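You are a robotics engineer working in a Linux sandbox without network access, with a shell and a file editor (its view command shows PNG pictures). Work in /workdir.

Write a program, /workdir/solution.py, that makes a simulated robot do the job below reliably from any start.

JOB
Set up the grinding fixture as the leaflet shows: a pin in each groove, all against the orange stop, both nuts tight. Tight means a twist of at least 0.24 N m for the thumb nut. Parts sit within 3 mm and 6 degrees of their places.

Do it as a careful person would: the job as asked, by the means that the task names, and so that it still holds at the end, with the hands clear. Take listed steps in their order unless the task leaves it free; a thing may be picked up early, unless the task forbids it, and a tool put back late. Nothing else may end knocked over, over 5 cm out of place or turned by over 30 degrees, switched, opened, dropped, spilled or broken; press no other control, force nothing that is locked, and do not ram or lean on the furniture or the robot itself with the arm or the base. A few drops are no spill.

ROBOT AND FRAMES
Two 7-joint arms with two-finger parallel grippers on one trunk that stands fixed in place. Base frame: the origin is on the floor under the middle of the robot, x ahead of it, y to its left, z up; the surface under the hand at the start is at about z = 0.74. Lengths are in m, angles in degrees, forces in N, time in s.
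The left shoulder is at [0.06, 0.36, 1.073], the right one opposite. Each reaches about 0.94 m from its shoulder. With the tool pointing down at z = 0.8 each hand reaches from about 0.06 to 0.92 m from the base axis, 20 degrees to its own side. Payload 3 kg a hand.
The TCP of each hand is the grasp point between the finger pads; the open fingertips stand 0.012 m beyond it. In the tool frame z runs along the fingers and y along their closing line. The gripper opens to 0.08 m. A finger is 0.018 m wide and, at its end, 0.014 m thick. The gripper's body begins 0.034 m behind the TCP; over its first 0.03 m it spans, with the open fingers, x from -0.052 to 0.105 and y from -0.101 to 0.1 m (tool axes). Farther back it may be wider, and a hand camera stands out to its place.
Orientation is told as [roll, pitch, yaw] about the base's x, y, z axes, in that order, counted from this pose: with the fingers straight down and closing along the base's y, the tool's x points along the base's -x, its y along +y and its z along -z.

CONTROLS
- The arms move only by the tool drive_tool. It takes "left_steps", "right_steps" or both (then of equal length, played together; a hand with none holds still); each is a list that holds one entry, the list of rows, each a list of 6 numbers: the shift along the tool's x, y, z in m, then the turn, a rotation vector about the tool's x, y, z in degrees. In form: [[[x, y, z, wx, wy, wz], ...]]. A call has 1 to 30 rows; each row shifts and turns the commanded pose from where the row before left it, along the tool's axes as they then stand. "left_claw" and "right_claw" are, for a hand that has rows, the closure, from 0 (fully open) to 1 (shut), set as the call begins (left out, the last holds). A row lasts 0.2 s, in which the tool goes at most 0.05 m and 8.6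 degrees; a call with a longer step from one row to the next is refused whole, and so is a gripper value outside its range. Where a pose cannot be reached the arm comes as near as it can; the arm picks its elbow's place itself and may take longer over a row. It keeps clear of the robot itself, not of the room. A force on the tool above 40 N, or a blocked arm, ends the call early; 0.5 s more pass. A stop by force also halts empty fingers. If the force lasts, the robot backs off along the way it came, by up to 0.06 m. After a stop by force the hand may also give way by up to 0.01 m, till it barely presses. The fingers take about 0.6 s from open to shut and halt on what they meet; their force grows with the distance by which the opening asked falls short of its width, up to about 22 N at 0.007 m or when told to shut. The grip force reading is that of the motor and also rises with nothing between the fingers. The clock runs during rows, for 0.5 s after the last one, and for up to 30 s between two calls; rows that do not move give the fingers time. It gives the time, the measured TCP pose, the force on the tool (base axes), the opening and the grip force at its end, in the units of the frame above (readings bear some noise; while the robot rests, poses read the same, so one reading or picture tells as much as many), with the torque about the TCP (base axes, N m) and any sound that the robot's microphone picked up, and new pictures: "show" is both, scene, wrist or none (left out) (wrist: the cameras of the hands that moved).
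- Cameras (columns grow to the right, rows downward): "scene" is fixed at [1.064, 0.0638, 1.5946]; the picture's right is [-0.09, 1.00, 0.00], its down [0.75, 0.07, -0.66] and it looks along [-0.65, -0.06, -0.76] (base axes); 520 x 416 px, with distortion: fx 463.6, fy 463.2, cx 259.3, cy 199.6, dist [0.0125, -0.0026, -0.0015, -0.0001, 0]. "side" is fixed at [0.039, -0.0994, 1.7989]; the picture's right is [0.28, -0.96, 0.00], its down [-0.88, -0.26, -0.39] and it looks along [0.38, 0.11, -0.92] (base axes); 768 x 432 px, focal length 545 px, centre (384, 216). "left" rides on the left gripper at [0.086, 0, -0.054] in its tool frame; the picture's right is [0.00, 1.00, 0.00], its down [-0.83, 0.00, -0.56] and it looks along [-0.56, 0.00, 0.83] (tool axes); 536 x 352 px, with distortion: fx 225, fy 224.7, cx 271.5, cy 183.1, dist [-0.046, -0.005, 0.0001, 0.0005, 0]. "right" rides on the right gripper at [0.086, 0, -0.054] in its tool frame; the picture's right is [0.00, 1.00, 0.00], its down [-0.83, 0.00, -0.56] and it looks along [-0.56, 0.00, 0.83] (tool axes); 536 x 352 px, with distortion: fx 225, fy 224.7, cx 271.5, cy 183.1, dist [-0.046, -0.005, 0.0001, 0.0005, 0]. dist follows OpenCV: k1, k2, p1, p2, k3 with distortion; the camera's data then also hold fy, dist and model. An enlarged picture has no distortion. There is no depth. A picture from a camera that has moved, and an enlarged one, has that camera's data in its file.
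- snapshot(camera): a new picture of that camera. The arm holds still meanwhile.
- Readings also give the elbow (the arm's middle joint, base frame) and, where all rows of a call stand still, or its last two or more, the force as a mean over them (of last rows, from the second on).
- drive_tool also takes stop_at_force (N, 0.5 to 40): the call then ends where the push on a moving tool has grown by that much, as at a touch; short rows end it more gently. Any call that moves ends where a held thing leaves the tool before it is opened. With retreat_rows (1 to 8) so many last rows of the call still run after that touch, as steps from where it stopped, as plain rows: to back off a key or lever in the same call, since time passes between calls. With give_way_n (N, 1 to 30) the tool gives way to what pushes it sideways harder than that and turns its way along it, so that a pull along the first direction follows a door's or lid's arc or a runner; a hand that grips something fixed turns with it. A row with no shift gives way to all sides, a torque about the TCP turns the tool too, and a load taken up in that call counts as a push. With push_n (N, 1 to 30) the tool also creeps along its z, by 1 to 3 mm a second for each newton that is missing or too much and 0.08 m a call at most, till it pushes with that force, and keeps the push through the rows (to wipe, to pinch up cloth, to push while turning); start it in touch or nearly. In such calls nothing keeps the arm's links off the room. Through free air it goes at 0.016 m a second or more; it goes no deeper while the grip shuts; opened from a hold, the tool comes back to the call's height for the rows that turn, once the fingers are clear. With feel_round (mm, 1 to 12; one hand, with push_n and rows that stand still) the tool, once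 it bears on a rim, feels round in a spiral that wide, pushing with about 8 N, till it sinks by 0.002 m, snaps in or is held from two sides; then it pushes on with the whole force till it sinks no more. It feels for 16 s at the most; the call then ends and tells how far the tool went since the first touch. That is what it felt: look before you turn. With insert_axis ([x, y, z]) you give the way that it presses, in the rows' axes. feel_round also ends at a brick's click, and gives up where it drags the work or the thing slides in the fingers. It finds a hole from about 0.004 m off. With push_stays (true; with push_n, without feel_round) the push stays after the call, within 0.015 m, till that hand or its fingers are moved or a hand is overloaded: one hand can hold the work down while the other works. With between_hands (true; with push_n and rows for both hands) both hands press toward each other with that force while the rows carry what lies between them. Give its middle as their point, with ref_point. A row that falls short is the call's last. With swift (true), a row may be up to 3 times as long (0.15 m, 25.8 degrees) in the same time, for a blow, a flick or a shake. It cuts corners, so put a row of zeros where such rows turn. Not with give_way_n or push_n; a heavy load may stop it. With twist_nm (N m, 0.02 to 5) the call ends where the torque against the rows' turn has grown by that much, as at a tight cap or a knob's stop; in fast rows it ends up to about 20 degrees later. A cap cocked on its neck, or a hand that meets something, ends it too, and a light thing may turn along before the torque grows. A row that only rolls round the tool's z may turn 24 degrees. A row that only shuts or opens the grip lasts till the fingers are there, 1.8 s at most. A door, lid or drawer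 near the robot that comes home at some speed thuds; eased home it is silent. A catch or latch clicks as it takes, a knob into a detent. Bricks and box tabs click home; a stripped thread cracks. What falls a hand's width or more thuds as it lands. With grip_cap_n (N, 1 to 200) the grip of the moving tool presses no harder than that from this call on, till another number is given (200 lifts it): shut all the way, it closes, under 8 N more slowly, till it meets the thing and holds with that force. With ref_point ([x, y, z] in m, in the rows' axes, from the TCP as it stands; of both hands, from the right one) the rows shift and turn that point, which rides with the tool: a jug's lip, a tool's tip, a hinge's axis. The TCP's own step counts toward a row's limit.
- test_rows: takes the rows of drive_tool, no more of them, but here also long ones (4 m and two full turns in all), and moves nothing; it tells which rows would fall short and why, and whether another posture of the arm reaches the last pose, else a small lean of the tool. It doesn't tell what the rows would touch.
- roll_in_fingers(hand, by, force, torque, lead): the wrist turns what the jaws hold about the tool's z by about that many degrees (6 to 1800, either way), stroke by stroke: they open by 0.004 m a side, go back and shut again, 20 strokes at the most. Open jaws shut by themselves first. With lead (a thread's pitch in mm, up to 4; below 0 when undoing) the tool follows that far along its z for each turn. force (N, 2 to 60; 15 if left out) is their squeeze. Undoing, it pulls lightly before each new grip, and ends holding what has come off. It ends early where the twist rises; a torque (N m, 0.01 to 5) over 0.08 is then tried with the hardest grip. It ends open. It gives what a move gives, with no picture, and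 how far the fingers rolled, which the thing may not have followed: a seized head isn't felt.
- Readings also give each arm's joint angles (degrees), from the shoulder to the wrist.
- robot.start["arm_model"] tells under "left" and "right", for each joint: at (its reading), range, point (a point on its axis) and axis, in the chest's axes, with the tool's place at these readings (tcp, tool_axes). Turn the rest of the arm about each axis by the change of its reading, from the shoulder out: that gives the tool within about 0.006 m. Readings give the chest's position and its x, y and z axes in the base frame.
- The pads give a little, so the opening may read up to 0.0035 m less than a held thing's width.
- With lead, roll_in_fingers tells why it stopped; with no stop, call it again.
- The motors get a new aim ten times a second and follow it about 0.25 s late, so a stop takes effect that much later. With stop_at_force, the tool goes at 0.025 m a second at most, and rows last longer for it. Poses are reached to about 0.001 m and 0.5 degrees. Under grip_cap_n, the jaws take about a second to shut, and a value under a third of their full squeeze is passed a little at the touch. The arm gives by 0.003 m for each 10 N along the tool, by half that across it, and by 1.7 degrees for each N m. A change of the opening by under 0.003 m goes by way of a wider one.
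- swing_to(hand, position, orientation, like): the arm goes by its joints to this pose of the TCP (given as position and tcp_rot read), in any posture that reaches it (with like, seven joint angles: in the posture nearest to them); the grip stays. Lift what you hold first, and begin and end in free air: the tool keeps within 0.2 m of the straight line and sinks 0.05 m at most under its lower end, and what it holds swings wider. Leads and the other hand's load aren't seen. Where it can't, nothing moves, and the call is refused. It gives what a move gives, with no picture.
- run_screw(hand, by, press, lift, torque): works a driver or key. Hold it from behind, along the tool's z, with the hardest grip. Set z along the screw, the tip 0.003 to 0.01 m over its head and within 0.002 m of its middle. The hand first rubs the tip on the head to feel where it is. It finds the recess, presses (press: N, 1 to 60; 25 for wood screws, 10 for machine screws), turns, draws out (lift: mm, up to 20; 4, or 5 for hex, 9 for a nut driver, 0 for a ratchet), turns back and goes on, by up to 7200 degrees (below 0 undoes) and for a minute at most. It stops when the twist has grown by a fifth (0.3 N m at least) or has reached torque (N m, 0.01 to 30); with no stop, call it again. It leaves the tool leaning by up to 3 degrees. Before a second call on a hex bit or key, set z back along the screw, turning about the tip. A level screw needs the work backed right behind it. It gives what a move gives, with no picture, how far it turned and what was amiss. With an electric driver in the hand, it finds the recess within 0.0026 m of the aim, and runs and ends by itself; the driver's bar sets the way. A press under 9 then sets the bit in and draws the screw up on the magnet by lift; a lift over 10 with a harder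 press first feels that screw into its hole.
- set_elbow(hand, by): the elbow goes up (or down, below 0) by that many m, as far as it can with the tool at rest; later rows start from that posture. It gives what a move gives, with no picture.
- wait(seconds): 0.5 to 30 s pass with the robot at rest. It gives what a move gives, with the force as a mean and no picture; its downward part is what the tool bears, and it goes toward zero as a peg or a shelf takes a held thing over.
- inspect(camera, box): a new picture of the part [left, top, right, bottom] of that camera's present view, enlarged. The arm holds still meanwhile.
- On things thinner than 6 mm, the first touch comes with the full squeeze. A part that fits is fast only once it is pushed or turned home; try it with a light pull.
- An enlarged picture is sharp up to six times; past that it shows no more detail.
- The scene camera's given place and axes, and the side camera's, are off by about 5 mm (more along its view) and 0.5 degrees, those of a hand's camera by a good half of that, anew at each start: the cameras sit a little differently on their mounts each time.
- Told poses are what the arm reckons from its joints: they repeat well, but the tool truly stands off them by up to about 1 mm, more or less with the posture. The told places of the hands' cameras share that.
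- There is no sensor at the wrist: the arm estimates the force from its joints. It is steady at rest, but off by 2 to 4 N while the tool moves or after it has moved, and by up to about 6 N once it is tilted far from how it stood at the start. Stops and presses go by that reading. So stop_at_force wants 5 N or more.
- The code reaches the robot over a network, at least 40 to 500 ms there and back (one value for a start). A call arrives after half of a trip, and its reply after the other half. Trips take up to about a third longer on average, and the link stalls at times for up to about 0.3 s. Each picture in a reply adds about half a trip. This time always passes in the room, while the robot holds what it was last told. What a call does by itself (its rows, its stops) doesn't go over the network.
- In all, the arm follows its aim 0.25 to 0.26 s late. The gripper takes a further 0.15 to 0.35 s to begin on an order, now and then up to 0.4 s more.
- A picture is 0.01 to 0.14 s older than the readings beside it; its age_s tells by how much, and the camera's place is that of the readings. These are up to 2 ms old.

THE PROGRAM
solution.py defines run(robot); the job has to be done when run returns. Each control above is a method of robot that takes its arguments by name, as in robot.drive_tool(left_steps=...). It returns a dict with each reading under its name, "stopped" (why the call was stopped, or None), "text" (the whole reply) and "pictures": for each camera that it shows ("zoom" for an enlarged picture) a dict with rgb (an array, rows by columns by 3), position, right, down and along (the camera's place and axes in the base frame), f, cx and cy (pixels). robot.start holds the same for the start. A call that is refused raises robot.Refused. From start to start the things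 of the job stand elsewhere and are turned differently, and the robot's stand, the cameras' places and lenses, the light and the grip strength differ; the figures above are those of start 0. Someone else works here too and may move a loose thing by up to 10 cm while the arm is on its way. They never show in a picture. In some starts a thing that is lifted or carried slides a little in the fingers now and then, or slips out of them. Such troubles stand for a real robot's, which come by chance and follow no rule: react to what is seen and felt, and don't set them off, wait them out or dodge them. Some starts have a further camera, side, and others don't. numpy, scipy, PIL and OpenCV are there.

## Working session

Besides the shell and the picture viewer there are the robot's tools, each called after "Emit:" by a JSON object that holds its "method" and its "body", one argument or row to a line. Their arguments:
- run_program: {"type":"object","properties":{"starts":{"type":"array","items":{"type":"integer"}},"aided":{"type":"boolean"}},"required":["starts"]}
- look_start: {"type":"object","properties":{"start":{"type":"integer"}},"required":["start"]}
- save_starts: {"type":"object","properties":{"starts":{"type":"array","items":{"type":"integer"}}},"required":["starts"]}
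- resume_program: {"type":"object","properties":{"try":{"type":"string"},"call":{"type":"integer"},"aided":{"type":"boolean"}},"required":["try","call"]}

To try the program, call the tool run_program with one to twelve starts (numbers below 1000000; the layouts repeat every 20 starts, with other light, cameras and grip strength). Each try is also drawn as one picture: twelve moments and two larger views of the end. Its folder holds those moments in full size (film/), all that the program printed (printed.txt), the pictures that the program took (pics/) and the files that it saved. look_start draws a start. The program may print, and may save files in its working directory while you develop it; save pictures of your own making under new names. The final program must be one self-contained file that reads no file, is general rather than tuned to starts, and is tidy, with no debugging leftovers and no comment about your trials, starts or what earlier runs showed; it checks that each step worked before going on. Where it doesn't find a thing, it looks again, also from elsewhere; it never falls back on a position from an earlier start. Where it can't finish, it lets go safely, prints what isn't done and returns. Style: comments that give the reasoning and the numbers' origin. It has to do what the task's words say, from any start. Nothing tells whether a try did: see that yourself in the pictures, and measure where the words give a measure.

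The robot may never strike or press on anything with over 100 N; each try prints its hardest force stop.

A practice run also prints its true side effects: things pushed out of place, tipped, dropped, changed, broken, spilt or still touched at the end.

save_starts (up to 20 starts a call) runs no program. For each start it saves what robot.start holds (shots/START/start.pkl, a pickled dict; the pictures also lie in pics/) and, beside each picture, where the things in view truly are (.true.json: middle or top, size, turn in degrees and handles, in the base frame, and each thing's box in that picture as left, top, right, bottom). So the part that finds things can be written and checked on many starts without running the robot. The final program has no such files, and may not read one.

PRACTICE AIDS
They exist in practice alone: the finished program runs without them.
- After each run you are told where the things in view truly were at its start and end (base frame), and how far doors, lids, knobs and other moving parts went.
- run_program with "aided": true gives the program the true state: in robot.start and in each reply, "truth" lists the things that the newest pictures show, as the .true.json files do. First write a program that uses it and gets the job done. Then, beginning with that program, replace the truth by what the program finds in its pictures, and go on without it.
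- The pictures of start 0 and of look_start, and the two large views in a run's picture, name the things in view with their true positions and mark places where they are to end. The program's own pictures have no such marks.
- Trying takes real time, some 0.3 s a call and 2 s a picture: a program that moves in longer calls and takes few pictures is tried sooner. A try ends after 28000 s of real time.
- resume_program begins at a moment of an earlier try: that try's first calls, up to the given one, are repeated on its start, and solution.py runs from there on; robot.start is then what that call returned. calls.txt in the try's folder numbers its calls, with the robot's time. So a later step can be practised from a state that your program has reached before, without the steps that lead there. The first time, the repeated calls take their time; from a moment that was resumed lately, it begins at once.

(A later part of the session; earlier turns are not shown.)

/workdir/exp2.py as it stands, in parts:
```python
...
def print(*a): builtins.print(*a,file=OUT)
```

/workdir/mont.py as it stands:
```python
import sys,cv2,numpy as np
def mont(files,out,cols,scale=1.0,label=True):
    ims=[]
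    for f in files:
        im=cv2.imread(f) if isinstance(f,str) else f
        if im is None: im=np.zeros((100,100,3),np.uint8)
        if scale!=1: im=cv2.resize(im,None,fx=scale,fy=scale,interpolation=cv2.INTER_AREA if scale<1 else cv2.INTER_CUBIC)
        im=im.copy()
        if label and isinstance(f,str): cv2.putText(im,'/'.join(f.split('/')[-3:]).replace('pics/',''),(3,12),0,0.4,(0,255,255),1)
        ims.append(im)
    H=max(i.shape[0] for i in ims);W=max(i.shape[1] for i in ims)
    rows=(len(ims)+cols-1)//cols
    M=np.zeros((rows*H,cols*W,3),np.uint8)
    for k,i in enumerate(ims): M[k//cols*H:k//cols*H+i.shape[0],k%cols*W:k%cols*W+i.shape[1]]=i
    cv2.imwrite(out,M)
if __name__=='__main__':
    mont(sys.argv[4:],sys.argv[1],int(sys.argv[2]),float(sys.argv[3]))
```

Emit:
{"method": "run_program", "body": {
  "starts": [21,22,24,26,28,35,38,39]
}}

```text
start 21: the program ran to its end; ended at 3008 s after 1137 calls; force stops 0; side effects: none; picture: runs/024_start21/film.png
truly, at the start (base frame, m): steel dowel middle [0.469, 0.42, 0.756], turned 174.0 degrees; steel dowel middle [0.437, 0.087, 0.756], turned -4.0 degrees; steel dowel middle [0.513, 0.041, 0.756], turned -177.0 degrees; steel dowel middle [0.81, 0.273, 0.756], turned 135.0 degrees; grooved vee bar middle [0.636, -0.214, 0.751], turned -80.0 degrees; grooved vee bar middle [0.789, -0.102, 0.751], turned -89.0 degrees; orange end stop middle [0.524, -0.127, 0.761], turned -17.0 degrees; pin blank middle [0.615, 0.333, 0.767], turned -91.0 degrees; pin blank middle [0.62, 0.305, 0.767], turned -91.0 degrees; pin blank middle [0.617, 0.277, 0.767], turned -91.0 degrees; pin blank middle [0.613, 0.249, 0.767], turned -91.0 degrees; pin blank middle [0.619, 0.221,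 0.767], turned -91.0 degrees; pin blank middle [0.615, 0.193, 0.767], turned -91.0 degrees; brass clamp bar middle [0.768, -0.269, 0.748], turned 17.0 degrees; spacer collar middle [0.485, 0.102, 0.748], turned -86.0 degrees; spacer collar middle [0.721, -0.157, 0.748], turned 102.0 degrees
truly, at the end (base frame, m): steel dowel middle [0.592, -0.051, 0.76], turned 94.0 degrees; steel dowel middle [0.668, 0.1, 0.76], turned 101.0 degrees; steel dowel middle [0.668, -0.051, 0.76], turned 59.0 degrees; steel dowel middle [0.592, 0.101, 0.76], turned 155.0 degrees; grooved vee bar middle [0.668, 0.024, 0.767], turned -90.0 degrees; grooved vee bar middle [0.593, 0.025, 0.767], turned -90.0 degrees; orange end stop middle [0.714, 0.025, 0.765], turned 90.0 degrees; pin blank middle [0.632, -0.03, 0.777], turned -90.0 degrees; pin blank middle [0.631, -0.008, 0.777], turned 90.0 degrees; pin blank middle [0.631, 0.014, 0.777], turned -90.0 degrees; pin blank middle [0.631, 0.036, 0.777], turned -90.0 degrees; pin blank middle [0.631, 0.08, 0.777], turned 90.0 degrees; pin blank middle [0.631, 0.058, 0.777], turned -90.0 degrees; brass clamp bar middle [0.63, 0.025, 0.788], turned 91.0 degrees; spacer collar middle [0.63, 0.101, 0.804], turned -115.0 degrees; spacer collar middle [0.63, -0.052, 0.804], turned 137.0 degrees
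Setback: the vee bar slipped out of the fingers.
Setback: the pin is not where it was.
Setback: the right hand did not get there (out of reach).
Setback: the pin is not where it was.
Setback: the pin is not where it was.
Setback: the right hand did not get there (out of reach).
Setback: the pin is not where it was.
Setback: the brass bar slipped out of the fingers.
Setback: the collar slipped out of the fingers.
The fixture is set up.

start 22: the program ran to its end; ended at 2671 s after 926 calls; force stops 0; side effects: none; picture: runs/024_start22/film.png
truly, at the start (base frame, m): steel dowel middle [0.794, 0.345, 0.756], turned 91.0 degrees; steel dowel middle [0.721, 0.446, 0.756], turned 159.0 degrees; steel dowel middle [0.683, 0.36, 0.756], turned -40.0 degrees; steel dowel middle [0.54, -0.024, 0.756], turned 148.0 degrees; grooved vee bar middle [0.718, -0.275, 0.751], turned -87.0 degrees; grooved vee bar middle [0.813, -0.222, 0.751], turned -72.0 degrees; orange end stop middle [0.669, -0.343, 0.761], turned -83.0 degrees; pin blank middle [0.686, 0.313, 0.767], turned -95.0 degrees; pin blank middle [0.69, 0.284, 0.767], turned -95.0 degrees; pin blank middle [0.684, 0.256, 0.767], turned -95.0 degrees; pin blank middle [0.679, 0.229, 0.767], turned -95.0 degrees; pin blank middle [0.682, 0.2, 0.767], turned -95.0 degrees; pin blank middle [0.677, 0.173, 0.767], turned -95.0 degrees; brass clamp bar middle [0.52, -0.297, 0.748], turned -64.0 degrees; spacer collar middle [0.545, 0.151, 0.748], turned 164.0 degrees; spacer collar middle [0.682, -0.133, 0.748], turned -32.0 degrees
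truly, at the end (base frame, m): steel dowel middle [0.642, -0.051, 0.76], turned 56.0 degrees; steel dowel middle [0.642, 0.101, 0.76], turned 79.0 degrees; steel dowel middle [0.718, 0.101, 0.76], turned 58.0 degrees; steel dowel middle [0.718, -0.051, 0.76], turned 10.0 degrees; grooved vee bar middle [0.718, 0.024, 0.767], turned -90.0 degrees; grooved vee bar middle [0.642, 0.024, 0.767], turned -90.0 degrees; orange end stop middle [0.763, 0.025, 0.765], turned -90.0 degrees; pin blank middle [0.681, 0.013, 0.777], turned -90.0 degrees; pin blank middle [0.681, 0.035, 0.777], turned 90.0 degrees; pin blank middle [0.681, -0.009, 0.777], turned -90.0 degrees; pin blank middle [0.681, 0.057, 0.777], turned -90.0 degrees; pin blank middle [0.681, 0.079, 0.777], turned -90.0 degrees; pin blank middle [0.681, -0.031, 0.777], turned -90.0 degrees; brass clamp bar middle [0.68, 0.025, 0.788], turned 90.0 degrees; spacer collar middle [0.679, 0.1, 0.804], turned 113.0 degrees; spacer collar middle [0.679, -0.051, 0.804], turned -8.0 degrees
Setback: the dowel slipped out of the fingers.
Setback: the stop slipped out of the fingers.
Setback: the pin slipped out of the fingers.
Setback: the right hand did not get there (out of reach).
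Setback: the brass bar slipped out of the fingers.
Setback: the collar slipped out of the fingers.
The fixture is set up.

start 24: the program ran to its end; ended at 902 s after 358 calls; force stops 0; side effects: pf base is still touched; picture: runs/024_start24/film.png
truly, at the start (base frame, m): steel dowel middle [0.675, 0.419, 0.756], turned 134.0 degrees; steel dowel middle [0.513, 0.156, 0.756], turned -126.0 degrees; steel dowel middle [0.609, -0.111, 0.756], turned 148.0 degrees; steel dowel middle [0.724, 0.183, 0.756], turned -43.0 degrees; grooved vee bar middle [0.651, -0.236, 0.751], turned -84.0 degrees; grooved vee bar middle [0.713, -0.227, 0.751], turned 91.0 degrees; orange end stop middle [0.479, -0.207, 0.761], turned -23.0 degrees; pin blank middle [0.63, 0.354, 0.767], turned -104.0 degrees; pin blank middle [0.629, 0.326, 0.767], turned -104.0 degrees; pin blank middle [0.619, 0.299, 0.767], turned -104.0 degrees; pin blank middle [0.61, 0.273, 0.767], turned -104.0 degrees; pin blank middle [0.608, 0.244, 0.767], turned -104.0 degrees; pin blank middle [0.599, 0.218, 0.767], turned -104.0 degrees; brass clamp bar middle [0.598, -0.235, 0.748], turned -89.0 degrees; spacer collar middle [0.784, 0.085, 0.748], turned -134.0 degrees; spacer collar middle [0.751, -0.123, 0.748], turned -2.0 degrees
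truly, at the end (base frame, m): steel dowel middle [0.675, 0.419, 0.756], turned 134.0 degrees; steel dowel middle [0.513, 0.156, 0.756], turned -126.0 degrees; steel dowel middle [0.605, -0.139, 0.745], turned -84.0 degrees; steel dowel middle [0.724, 0.183, 0.756], turned -43.0 degrees; grooved vee bar middle [0.651, -0.236, 0.751], turned -84.0 degrees; grooved vee bar middle [0.713, -0.227, 0.751], turned 91.0 degrees; orange end stop middle [0.479, -0.207, 0.761], turned -23.0 degrees; pin blank middle [0.63, 0.354, 0.767], turned -104.0 degrees; pin blank middle [0.629, 0.326, 0.767], turned -104.0 degrees; pin blank middle [0.619, 0.299, 0.767], turned -104.0 degrees; pin blank middle [0.61, 0.273, 0.767], turned -104.0 degrees; pin blank middle [0.608, 0.244, 0.767], turned -104.0 degrees; pin blank middle [0.599, 0.218, 0.767], turned -104.0 degrees; brass clamp bar middle [0.594, -0.253, 0.748], turned -90.0 degrees; spacer collar middle [0.784, 0.085, 0.748], turned -134.0 degrees; spacer collar middle [0.751, -0.123, 0.748], turned -2.0 degrees
Setback: the right hand did not get there (stopped in row 1 (right hand): the force on the tool changed by as much as was asked; the commanded pose now lies on the row's line, as far along as the tool got).
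Setback: the right hand did not get there (stopped in row 1 (right hand): the force on the tool changed by as much as was asked; the commanded pose now lies on the row's line, as far along as the tool got).
Setback: the right hand did not get there (stopped in row 1 (right hand): the force on the tool changed by as much as was asked; the commanded pose now lies on the row's line, as far along as the tool got).
Setback: the right hand did not get there (stopped in row 1 (right hand): the force on the tool changed by as much as was asked; the commanded pose now lies on the row's line, as far along as the tool got).
Setback: the right hand did not get there (stopped in row 1 (right hand): the force on the tool changed by as much as was asked; the commanded pose now lies on the row's line, as far along as the tool got).
Setback: the right hand did not get there (stopped in row 1 (right hand): the force on the tool changed by as much as was asked; the commanded pose now lies on the row's line, as far along as the tool got).
Setback: the right hand did not get there (stopped in row 1 (right hand): the force on the tool changed by as much as was asked; the commanded pose now lies on the row's line, as far along as the tool got).
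Setback: the right hand did not get there (stopped in row 1 (right hand): the force on the tool changed by as much as was asked; the commanded pose now lies on the row's line, as far along as the tool got).
Setback: the right hand did not get there (stopped in row 1 (right hand): the force on the tool changed by as much as was asked; the commanded pose now lies on the row's line, as far along as the tool got).
Setback: the right hand did not get there (stopped in row 1 (right hand): the force on the tool changed by as much as was asked; the commanded pose now lies on the row's line, as far along as the tool got).
Could not withdraw the right hand: the right hand did not get there (stopped in row 1 (right hand): the force on the tool changed by as much as was asked; the commanded pose now lies on the row's line, as far along as the tool got).
Not done: these are not fitted: dowel, dowel, dowel, dowel, vee bar, vee bar, stop, pin, pin, pin, pin, pin, pin, brass bar, collar, collar, thumb nut, thumb nut.
Not done: the nuts are not tight.

start 26: the program ran to its end; ended at 2789 s after 1054 calls; force stops 0; side effects: none; picture: runs/024_start26/film.png
truly, at the start (base frame, m): steel dowel middle [0.522, 0.182, 0.756], turned -114.0 degrees; steel dowel middle [0.709, 0.128, 0.756], turned -43.0 degrees; steel dowel middle [0.68, 0.302, 0.756], turned 27.0 degrees; steel dowel middle [0.64, 0.224, 0.756], turned -140.0 degrees; grooved vee bar middle [0.713, -0.325, 0.751], turned -102.0 degrees; grooved vee bar middle [0.832, -0.408, 0.751], turned 51.0 degrees; orange end stop middle [0.633, -0.333, 0.761], turned -115.0 degrees; pin blank middle [0.791, 0.265, 0.767], turned -76.0 degrees; pin blank middle [0.804, 0.239, 0.767], turned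 -76.0 degrees; pin blank middle [0.807, 0.212, 0.767], turned -76.0 degrees; pin blank middle [0.811, 0.184, 0.767], turned -76.0 degrees; pin blank middle [0.824, 0.158, 0.767], turned -76.0 degrees; pin blank middle [0.828, 0.13, 0.767], turned -76.0 degrees; brass clamp bar middle [0.6, -0.183, 0.748], turned -3.0 degrees; spacer collar middle [0.522, -0.102, 0.748], turned -38.0 degrees; spacer collar middle [0.522, -0.252, 0.748], turned -4.0 degrees
truly, at the end (base frame, m): steel dowel middle [0.692, -0.101, 0.76], turned 171.0 degrees; steel dowel middle [0.768, -0.101, 0.76], turned 79.0 degrees; steel dowel middle [0.692, 0.051, 0.76], turned -43.0 degrees; steel dowel middle [0.768, 0.051, 0.76], turned -34.0 degrees; grooved vee bar middle [0.692, -0.025, 0.767], turned -90.0 degrees; grooved vee bar middle [0.769, -0.025, 0.767], turned 90.0 degrees; orange end stop middle [0.813, -0.025, 0.765], turned 90.0 degrees; pin blank middle [0.73, -0.058, 0.777], turned -90.0 degrees; pin blank middle [0.73, -0.014, 0.777], turned -90.0 degrees; pin blank middle [0.73, -0.036, 0.777], turned -90.0 degrees; pin blank middle [0.731, 0.008, 0.777], turned -90.0 degrees; pin blank middle [0.731, 0.03, 0.777], turned -90.0 degrees; pin blank middle [0.73, -0.08, 0.777], turned -90.0 degrees; brass clamp bar middle [0.73, -0.026, 0.788], turned 90.0 degrees; spacer collar middle [0.729, -0.101, 0.804], turned -48.0 degrees; spacer collar middle [0.73, 0.051, 0.804], turned 110.0 degrees
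Setback: the stop slipped out of the fingers.
Setback: the brass bar slipped out of the fingers.
Setback: the pin is not in its place.
Setback: no hand can get at the pin.
Setback: the right hand did not get there (out of reach).
Setback: the pin is not where it was.
Setback: the thumb nut is not where it was.
Setback: the thumb nut slipped out of the fingers.
The fixture is set up.

start 28: the program ran to its end; ended at 1607 s after 650 calls; force stops 0; side effects: none; picture: runs/024_start28/film.png
truly, at the start (base frame, m): steel dowel middle [0.788, 0.181, 0.756], turned -143.0 degrees; steel dowel middle [0.545, 0.121, 0.756], turned -32.0 degrees; steel dowel middle [0.462, 0.007, 0.756], turned 84.0 degrees; steel dowel middle [0.766, -0.113, 0.756], turned -169.0 degrees; grooved vee bar middle [0.663, -0.326, 0.751], turned 93.0 degrees; grooved vee bar middle [0.835, -0.405, 0.751], turned -105.0 degrees; orange end stop middle [0.444, -0.332, 0.761], turned 111.0 degrees; pin blank middle [0.64, 0.211, 0.767], turned -84.0 degrees; pin blank middle [0.649, 0.184, 0.767], turned -84.0 degrees; pin blank middle [0.65, 0.156, 0.767], turned -84.0 degrees; pin blank middle [0.65, 0.127, 0.767], turned -84.0 degrees; pin blank middle [0.659, 0.1, 0.767], turned -84.0 degrees; pin blank middle [0.659, 0.072, 0.767], turned -84.0 degrees; brass clamp bar middle [0.614, -0.317, 0.748], turned -92.0 degrees; spacer collar middle [0.552, -0.388, 0.748], turned -167.0 degrees; spacer collar middle [0.505, -0.266, 0.748], turned -41.0 degrees
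truly, at the end (base frame, m): steel dowel middle [0.592, 0.001, 0.76], turned -157.0 degrees; steel dowel middle [0.668, 0.001, 0.76], turned -171.0 degrees; steel dowel middle [0.592, -0.151, 0.76], turned 114.0 degrees; steel dowel middle [0.668, -0.151, 0.76], turned 131.0 degrees; grooved vee bar middle [0.668, -0.075, 0.767], turned 90.0 degrees; grooved vee bar middle [0.592, -0.075, 0.767], turned -90.0 degrees; orange end stop middle [0.713, -0.075, 0.765], turned 90.0 degrees; pin blank middle [0.631, -0.13, 0.777], turned -90.0 degrees; pin blank middle [0.631, -0.086, 0.777], turned 90.0 degrees; pin blank middle [0.631, -0.108, 0.777], turned 90.0 degrees; pin blank middle [0.631, -0.02, 0.777], turned -90.0 degrees; pin blank middle [0.631, -0.042, 0.777], turned 90.0 degrees; pin blank middle [0.631, -0.064, 0.777], turned 90.0 degrees; brass clamp bar middle [0.63, -0.076, 0.788], turned -90.0 degrees; spacer collar middle [0.629, 0.001, 0.804], turned -104.0 degrees; spacer collar middle [0.63, -0.151, 0.804], turned -11.0 degrees
Setback: the stop slipped out of the fingers.
Setback: the pin slipped out of the fingers.
Setback: the collar slipped out of the fingers.
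The fixture is set up.

start 35: the program ran to its end; ended at 2467 s after 872 calls; force stops 1, the hardest at 40 N; side effects: none; picture: runs/024_start35/film.png
truly, at the start (base frame, m): steel dowel middle [0.439, 0.434, 0.756], turned 11.0 degrees; steel dowel middle [0.488, 0.156, 0.756], turned 109.0 degrees; steel dowel middle [0.396, 0.142, 0.756], turned 171.0 degrees; steel dowel middle [0.378, 0.322, 0.756], turned 165.0 degrees; grooved vee bar middle [0.599, -0.21, 0.751], turned -83.0 degrees; grooved vee bar middle [0.737, -0.308, 0.751], turned 81.0 degrees; orange end stop middle [0.733, -0.022, 0.761], turned 113.0 degrees; pin blank middle [0.638, 0.349, 0.767], turned -121.0 degrees; pin blank middle [0.628, 0.322, 0.767], turned -121.0 degrees; pin blank middle [0.611, 0.3, 0.767], turned -121.0 degrees; pin blank middle [0.594, 0.278, 0.767], turned -121.0 degrees; pin blank middle [0.585, 0.25, 0.767], turned -121.0 degrees; pin blank middle [0.568, 0.228, 0.767], turned -121.0 degrees; brass clamp bar middle [0.449, -0.215, 0.748], turned -88.0 degrees; spacer collar middle [0.559, -0.33, 0.748], turned -156.0 degrees; spacer collar middle [0.383, -0.169, 0.748], turned -85.0 degrees
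truly, at the end (base frame, m): steel dowel middle [0.542, 0.101, 0.76], turned -70.0 degrees; steel dowel middle [0.618, -0.051, 0.76], turned -151.0 degrees; steel dowel middle [0.618, 0.101, 0.76], turned -153.0 degrees; steel dowel middle [0.542, -0.051, 0.76], turned 106.0 degrees; grooved vee bar middle [0.618, 0.025, 0.767], turned -90.0 degrees; grooved vee bar middle [0.542, 0.024, 0.767], turned 90.0 degrees; orange end stop middle [0.663, 0.025, 0.765], turned 90.0 degrees; pin blank middle [0.581, -0.008, 0.777], turned -90.0 degrees; pin blank middle [0.58, 0.036, 0.777], turned 90.0 degrees; pin blank middle [0.581, 0.014, 0.777], turned -90.0 degrees; pin blank middle [0.58, 0.058, 0.777], turned -90.0 degrees; pin blank middle [0.581, 0.08, 0.777], turned -90.0 degrees; pin blank middle [0.581, -0.03, 0.777], turned -90.0 degrees; brass clamp bar middle [0.579, 0.025, 0.788], turned -90.0 degrees; spacer collar middle [0.58, 0.101, 0.804], turned -117.0 degrees; spacer collar middle [0.579, -0.05, 0.804], turned -71.0 degrees
Setback: the dowel slipped out of the fingers.
Setback: the dowel slipped out of the fingers.
Setback: the pin slipped out of the fingers.
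Setback: the right hand did not get there (out of reach).
Setback: the brass bar slipped out of the fingers.
Setback: the thumb nut slipped out of the fingers.
The fixture is set up.

start 38: the program ran to its end; ended at 5416 s after 2209 calls; force stops 0; side effects: none; picture: runs/024_start38/film.png
truly, at the start (base frame, m): steel dowel middle [0.505, 0.151, 0.756], turned 157.0 degrees; steel dowel middle [0.467, 0.164, 0.756], turned 71.0 degrees; steel dowel middle [0.474, 0.124, 0.756], turned 168.0 degrees; steel dowel middle [0.675, 0.212, 0.756], turned 101.0 degrees; grooved vee bar middle [0.722, -0.139, 0.751], turned -74.0 degrees; grooved vee bar middle [0.828, -0.213, 0.751], turned -93.0 degrees; orange end stop middle [0.6, -0.136, 0.761], turned -90.0 degrees; pin blank middle [0.667, 0.436, 0.767], turned -75.0 degrees; pin blank middle [0.68, 0.41, 0.767], turned -75.0 degrees; pin blank middle [0.685, 0.382, 0.767], turned -75.0 degrees; pin blank middle [0.689, 0.355, 0.767], turned -75.0 degrees; pin blank middle [0.703, 0.329, 0.767], turned -75.0 degrees; pin blank middle [0.707, 0.301, 0.767], turned -75.0 degrees; brass clamp bar middle [0.651, -0.141, 0.748], turned 87.0 degrees; spacer collar middle [0.552, -0.024, 0.748], turned -69.0 degrees; spacer collar middle [0.499, -0.209, 0.748], turned 147.0 degrees
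truly, at the end (base frame, m): steel dowel middle [0.718, 0.151, 0.76], turned -78.0 degrees; steel dowel middle [0.642, -0.001, 0.76], turned 167.0 degrees; steel dowel middle [0.718, -0.001, 0.76], turned 12.0 degrees; steel dowel middle [0.642, 0.151, 0.76], turned -48.0 degrees; grooved vee bar middle [0.718, 0.074, 0.767], turned -90.0 degrees; grooved vee bar middle [0.642, 0.075, 0.767], turned -90.0 degrees; orange end stop middle [0.763, 0.075, 0.765], turned -90.0 degrees; pin blank middle [0.681, 0.042, 0.777], turned -91.0 degrees; pin blank middle [0.681, 0.064, 0.777], turned 89.0 degrees; pin blank middle [0.682, 0.13, 0.777], turned -91.0 degrees; pin blank middle [0.681, 0.108, 0.777], turned -91.0 degrees; pin blank middle [0.681, 0.086, 0.777], turned 89.0 degrees; pin blank middle [0.681, 0.02, 0.777], turned -91.0 degrees; brass clamp bar middle [0.68, 0.075, 0.788], turned 90.0 degrees; spacer collar middle [0.68, -0.002, 0.804], turned -103.0 degrees; spacer collar middle [0.68, 0.152, 0.804], turned 177.0 degrees
Setback: the dowel slipped out of the fingers.
Setback: the brass bar slipped out of the fingers.
Setback: the collar is not where it was.
Setback: the thumb nut slipped out of the fingers.
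Setback: the right hand did not get there (out of reach).
Setback: the fingers missed the thumb nut.
Setback: no hand can get at the thumb nut.
Setback: the right hand did not get there (out of reach).
Setback: the fingers missed the thumb nut.
Setback: no hand can get at the thumb nut.
Setback: the right hand did not get there (out of reach).
Setback: the fingers missed the thumb nut.
Setback: the fingers missed the thumb nut.
Setback: the right hand did not get there (out of reach).
Setback: the thumb nut is not where it was.
Setback: no hand can get at the thumb nut.
Setback: the right hand did not get there (out of reach).
Setback: the hand met something at the thumb nut.
Setback: the fingers missed the thumb nut.
Setback: the right hand did not get there (out of reach).
Setback: no hand can get at the thumb nut.
Setback: the fingers missed the thumb nut.
Not done: these are not fitted: thumb nut.
Not done: the nuts are not tight.

start 39: the program ran to its end; ended at 3250 s after 1208 calls; force stops 0; side effects: none; picture: runs/024_start39/film.png
truly, at the start (base frame, m): steel dowel middle [0.479, 0.037, 0.756], turned -163.0 degrees; steel dowel middle [0.437, 0.31, 0.756], turned 7.0 degrees; steel dowel middle [0.495, 0.204, 0.756], turned 45.0 degrees; steel dowel middle [0.489, 0.462, 0.756], turned 132.0 degrees; grooved vee bar middle [0.514, -0.067, 0.751], turned 88.0 degrees; grooved vee bar middle [0.698, -0.265, 0.751], turned 106.0 degrees; orange end stop middle [0.519, -0.309, 0.761], turned 99.0 degrees; pin blank middle [0.612, 0.369, 0.767], turned -74.0 degrees; pin blank middle [0.626, 0.344, 0.767], turned -74.0 degrees; pin blank middle [0.631, 0.316, 0.767], turned -74.0 degrees; pin blank middle [0.636, 0.288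, 0.767], turned -74.0 degrees; pin blank middle [0.649, 0.263, 0.767], turned -74.0 degrees; pin blank middle [0.654, 0.235, 0.767], turned -74.0 degrees; brass clamp bar middle [0.578, -0.197, 0.748], turned -85.0 degrees; spacer collar middle [0.717, -0.096, 0.748], turned 135.0 degrees; spacer collar middle [0.58, -0.078, 0.748], turned -79.0 degrees
truly, at the end (base frame, m): steel dowel middle [0.668, -0.001, 0.76], turned 57.0 degrees; steel dowel middle [0.592, -0.001, 0.76], turned -51.0 degrees; steel dowel middle [0.667, 0.151, 0.76], turned 66.0 degrees; steel dowel middle [0.592, 0.151, 0.76], turned 49.0 degrees; grooved vee bar middle [0.668, 0.075, 0.767], turned 90.0 degrees; grooved vee bar middle [0.592, 0.075, 0.767], turned 90.0 degrees; orange end stop middle [0.713, 0.076, 0.765], turned 90.0 degrees; pin blank middle [0.63, 0.086, 0.777], turned -90.0 degrees; pin blank middle [0.63, 0.13, 0.777], turned -90.0 degrees; pin blank middle [0.63, 0.108, 0.777], turned -90.0 degrees; pin blank middle [0.631, 0.02, 0.777], turned -90.0 degrees; pin blank middle [0.631, 0.064, 0.777], turned -90.0 degrees; pin blank middle [0.631, 0.042, 0.777], turned 90.0 degrees; brass clamp bar middle [0.629, 0.076, 0.788], turned -90.0 degrees; spacer collar middle [0.629, 0.151, 0.804], turned 155.0 degrees; spacer collar middle [0.63, -0.001, 0.804], turned -84.0 degrees
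Setback: the dowel slipped out of the fingers.
Setback: the dowel slipped out of the fingers.
Setback: the vee bar is not where it was.
Setback: the pin did not go in as it was held.
Setback: the pin slipped out of the fingers.
Setback: the right hand did not get there (out of reach).
Setback: no hand can get at the pin.
Setback: no hand can get at the pin.
Setback: the right hand did not get there (out of reach).
Setback: the pin is not in its place.
Setback: the pin is not in its place.
Setback: the collar slipped out of the fingers.
The fixture is set up.
```

```bash
cd /workdir && n=$(grep -n "TROUBLE" runs/024_start24/dev.txt | head -1 | cut -d: -f1); ./lg 024_start24 $((n-11)) $((n+7)) 150; echo; for s in 21 22 35; do n=$(grep -n "out of reach)" runs/024_start$s/dev.txt | head -1 | cut -d: -f1); sed -n "$((n-3)),$((n-1))p" runs/024_start$s/dev.txt | sed -E "s/  +/ /g" | cut -c1-200; done
```

```text
 #45 t110 l [ 608.3 -108.8 856.6] [-0.1, 29.8, -120.0] F [-0.8, 0.8, -0.5] w 0.017 {'left_claw': 0.7875} 
LOOK1 dowel 0.941 [0.73 1.53 0.01][-0. 0. -0.]
 #47 t112 l [ 609.7 -111.6 798.3] [0.0, 29.8, -120.0] F [-1.1, -0.9, -0.3] w 0.017 
LOOK2 dowel 0.883 [-0.03 0.02 -0. ][ 0. 0. -0.]
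 #49 t114 l [ 608.4 -111.2 771.7] [0.0, 29.8, -120.0] F [-2.6, -0.6, -0.2] w 0.017 {saf: 10} 
 #50 t116 l [ 608.3 -111.2 771.6] [0.0, 29.7, -120.0] F [-2.0, -1.1, 0.1] w 0.009 {'left_claw': 1.0} 
 #51 t119 l [587.4 -96.3 803.5] [0.4, 30.0, -75.1] F [-2.1, 0.0, -0.5] w 0.009 {saf: 15} 
 #52 t120 l [587.4 -96.5 803.7] [0.4, 30.0, -75.1] F [-1.0, 0.0, 0.1] w 0.015 {'left_claw': 0.8125} 
 #53 t122 l [587.4 -96.5 803.7] [0.4, 30.0, -75.1] F [-0.9, -0.3, 0.2] w 0.015 
 #54 t123 l [587.4 -96.5 803.7] [0.4, 30.0, -75.1] F [-1.0, -0.2, 0.1] w 0.000 {'left_claw': 1.0} 
FORCED dowel 9 34 [587.61 -96.65 772.11]
TROUBLE the dowel slipped out of the fingers
 #56 t127 l [587.5 -96.2 857.9] [0.4, 30.0, -75.1] F [-1.5, -0.3, -1.1] w 0.000 
 #57 t132 l [572. 25.9 890.2] [0.0, 19.7, -179.8] F [-1.0, 0.7, 0.3] w 0.080 {'left_claw': 0.0} 
 #59 t138 l [632.6 17. 903.6] [0.0, -0.1, -60.1] F [-1.5, 0.5, 0.6] w 0.080 {'left_claw': 0.0} 
 #61 t144 l [638.1 27.8 903.2] [-0.1, 0.0, 29.9] F [0.5, 0.7, -0.5] w 0.080 {'left_claw': 0.0} 
PLATE 0.946 [ 0.1 -0.08 -0. ][-0. 0. -0.03]
 #63 t149 l [ 357.3 409.4 1080.8] [0.1, -0.3, 0.2] F [-1.3, 1.6, -0.2] w 0.080 
 #64 t150 l [ 360.2 410.4 1079.8] [-0.2, 0.0, -0.1] F [-1.8, 0.6, -0.6] w 0.080 SWING 

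 #299 t755 r [ 720.4 51.2 1047.3] [-0.2, 1.7, 0.0] F [-0.4, -1.1, 1.1] w 0.080 J [27, 61, 16, 27, -13, 94, 34] E [33, -20, 116] {'right_claw': 0.0} 
 TEXT right hand out of reach, approached as far as the arm can: row 1 (row 1: the arm is stretched; short by 0.03 m and 1.0 degrees)
 #300 t756 r [ 720.9 50. 1047.4] [-0.2, 1.6, -0.1] F [-0.2, -0.9, 1.0] w 0.080 J [27, 60, 15, 29, -12, 94, 34] E [33, -20, 116] {} 
 #356 t1011 r [ 719.1 52.8 1044.9] [0.1, 2.1, 0.1] F [-0.6, -0.4, 1.1] w 0.079 J [29, 60, 9, 28, -7, 94, 33] E [33, -20, 116] {'right_claw': 0.0} 
 TEXT right hand out of reach, approached as far as the arm can: row 1 (row 1: the arm is stretched; short by 0.038 m and 2.0 degrees)
 #357 t1012 r [ 720. 52.2 1044.7] [0.1, 2.1, 0.1] F [-0.9, -0.3, 1.0] w 0.079 J [29, 60, 9, 29, -7, 93, 33] E [33, -20, 116] {} 
 #333 t918 r [ 721.2 50.1 1045.1] [0.0, 2.0, -0.1] F [1.1, -0.9, -1.5] w 0.080 J [28, 60, 12, 28, -10, 94, 34] E [33, -20, 116] {'right_claw': 0.0} 
 TEXT right hand out of reach, approached as far as the arm can: row 1 (row 1: the arm is stretched; short by 0.035 m and 2.0 degrees)
 #334 t919 r [ 721.6 49. 1045.4] [0.0, 2.0, -0.1] F [1.0, -1.5, -1.8] w 0.080 J [28, 60, 12, 28, -10, 94, 34] E [33, -20, 116] {} 
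```

```bash
cd /workdir && n=$(grep -n "TROUBLE the right" runs/024_start24/dev.txt | head -1 | cut -d: -f1); grep -nE "SEEK|PLAN|NUDGE|PUT" runs/024_start24/dev.txt | sed -E "s/  +/ /g; s/'//g" | cut -c1-130 | head -12; ./lg 024_start24 $((n-9)) $((n+6)) 150; tail -12 runs/024_start24/dev.txt | sed -E "s/  +/ /g" | cut -c1-150 | head -5
```

```text
64:PLAN dowel left 3.431 [ 0. 0. 30.89] lean 30.000 at [ 608. -110.5 740. ]
90:SEEK dowel [587.61 -96.65 760. ] 0.115 (0.54, 0, [630. -51. 755.]) (0.38, 1, [ 604. -137. 738.]) (0.38, 1, [ 604. -137. 738.])
97:SEEK dowel [630.48 -51.48 771.46] 0.020 (0.41, 1, [628. -60. 751.]) (0.42, 0, [630. -52. 756.]) (0.38, 1, [631. -60. 751.])
102:SEEK dowel [ 604.4 -137.21 743.33] 0.020 (0.45, 1, [ 605. -141. 740.]) (0.44, 1, [ 605. -140. 739.]) (0.34, 1, [ 605. -146. 75
108:SEEK dowel [625.41 -65.42 757.37] 0.020 (0.31, 1, [630. -62. 752.]) (0.29, 1, [609. -54. 755.]) (0.29, 0, [629. -71. 754.])
137:SEEK dowel [587.61 -96.65 760. ] 0.115 (0.51, 0, [631. -51. 758.]) (0.39, 1, [ 604. -142. 741.]) (0.37, 1, [ 604. -138. 739.])
144:SEEK dowel [630.56 -51.48 774.43] 0.020 (0.37, 1, [631. -60. 752.]) (0.36, 1, [621. -60. 752.]) (0.35, 1, [629. -61. 752.])
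149:SEEK dowel [ 604.25 -141.81 746.37] 0.020 (0.48, 1, [ 605. -141. 740.]) (0.48, 1, [ 605. -141. 740.]) (0.34, 1, [ 605. -147. 7
154:SEEK dowel [625.18 -65.48 756.75] 0.020 (0.31, 1, [639. -60. 753.]) (0.31, 0, [621. -55. 753.]) (0.3, 1, [630. -62. 753.])
172:SEEK dowel [629.8 23.89 760. ] 0.115 (0.42, 0, [630. -53. 761.]) (0.3, 0, [628. 95. 754.]) (0.28, 1, [628. -64. 752.])
180:SEEK dowel [630.12 -53.04 777.41] 0.020 (0.36, 0, [629. -62. 753.]) (0.37, 0, [630. -50. 755.]) (0.33, 1, [639. -60. 753.])
187:SEEK dowel [629.11 94.17 769.72] 0.020 (0.28, 1, [628. 109. 751.]) (0.25, 1, [621. 110. 753.]) (0.22, 1, [618. 90. 754.])
 #109 t263 r [ 554. -249.6 1014.9] [0.2, 20.2, 0.0] F [0.9, 0.1, 0.9] w 0.080 ELBOW 
 #110 t266 r [ 758.8 -251. 1041.4] [0.1, 0.1, 0.0] F [0.0, 0.4, 1.1] w 0.080 {'right_claw': 0.0} 
 #113 t268 r [ 758.8 -251. 1041.5] [0.1, 0.1, 0.0] F [0.1, 0.5, 1.3] w 0.080 ELBOW 
 #114 t271 r [ 553.6 50.6 1013.4] [-0.2, 19.6, 0.0] F [0.8, 0.1, 0.8] w 0.080 {'right_claw': 0.0} 
 #117 t273 r [ 553.3 50.7 1013. ] [-0.1, 19.8, 0.0] F [-0.2, 0.7, 0.4] w 0.080 ELBOW 
 TEXT right hand out of reach, approached as far as the arm can: row 11 (row 11: the arm is stretched; short by 0.036 m and 2.0 degrees)
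 #118 t276 r [ 722.7 49.9 1041.2] [0.1, 1.9, 0.2] F [0.0, 0.7, 0.7] w 0.080 {'right_claw': 0.0} 
 TEXT right hand out of reach, approached as far as the arm can: row 1 (row 1: the arm is stretched; short by 0.035 m and 2.0 degrees)
 #119 t277 r [ 723. 48.8 1041. ] [0.1, 2.0, 0.2] F [-0.1, 0.3, 1.1] w 0.080 
TROUBLE the right hand did not get there (out of reach)
 #120 t282 r [ 359.4 -409.1 1080.2] [0.0, -0.2, 0.1] F [1.0, 0.1, 0.2] w 0.080 
 #121 t289 l [538.5 84.9 936.4] [-0.2, 16.8, -152.5] F [-2.7, 1.1, 0.4] w 0.080 {'left_claw': 0.0} 
 #122 t291 l [570.9 25.4 890.8] [-0.1, 20.0, -179.9] F [0.2, 0.0, 0.1] w 0.080 {'left_claw': 0.0} 
 #124 t297 l [632.2 15.7 902.3] [0.2, 0.1, -60.0] F [-1.3, 0.5, -1.0] w 0.080 {'left_claw': 0.0} 
 #126 t303 l [637.4 27.9 902.6] [-0.2, 0.1, 29.9] F [0.2, -0.7, -0.1] w 0.080 {'left_claw': 0.0} 
PLATE 0.873 [ 0.13 -0.04 -0. ][-0. 0. -0.04]
PUT dowel 0.455 1 [ 580. -125. 740.] -165.000
 #355 t898 r [629.1 -51.1 795.4] [0.3, 38.2, 90.0] F [-6.8, -1.3, -4.4] w 0.009 J [30, 54, 8, 78, -37, 78, -35] E [31, -20, 119] {'stop_at_force': 15}
TROUBLE the right hand did not get there (stopped in row 1 (right hand): the force on the tool changed by as much as was asked; the commanded pose now
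PUT dowel 0.455 1 [ 580. -125. 740.] -165.000
 #356 t899 r [629.4 -50.9 796.9] [0.2, 38.2, 90.0] F [-8.8, -4.1, -0.6] w 0.009 J [30, 53, 8, 78, -37, 78, -35] E [31, -20, 120] {'stop_at_force': 15}
```

```bash
cd /workdir && ls runs/024_start24/film | tr '\n' ' '; python3 -c "
import cv2,glob
from mont import mont
f=sorted(glob.glob('runs/024_start24/film/*'))
print(cv2.imread(f[-1]).shape)
mont([cv2.imread(x) for x in f[-2:]],'view/a.png',2,.7)"
```

```text
00_0s.png 01_31s.png 02_82s.png 03_111s.png 04_149s.png 05_201s.png 06_289s.png 07_366s.png 08_460s.png 09_580s.png 10_806s.png 11_902s.png (400, 640, 3)
```

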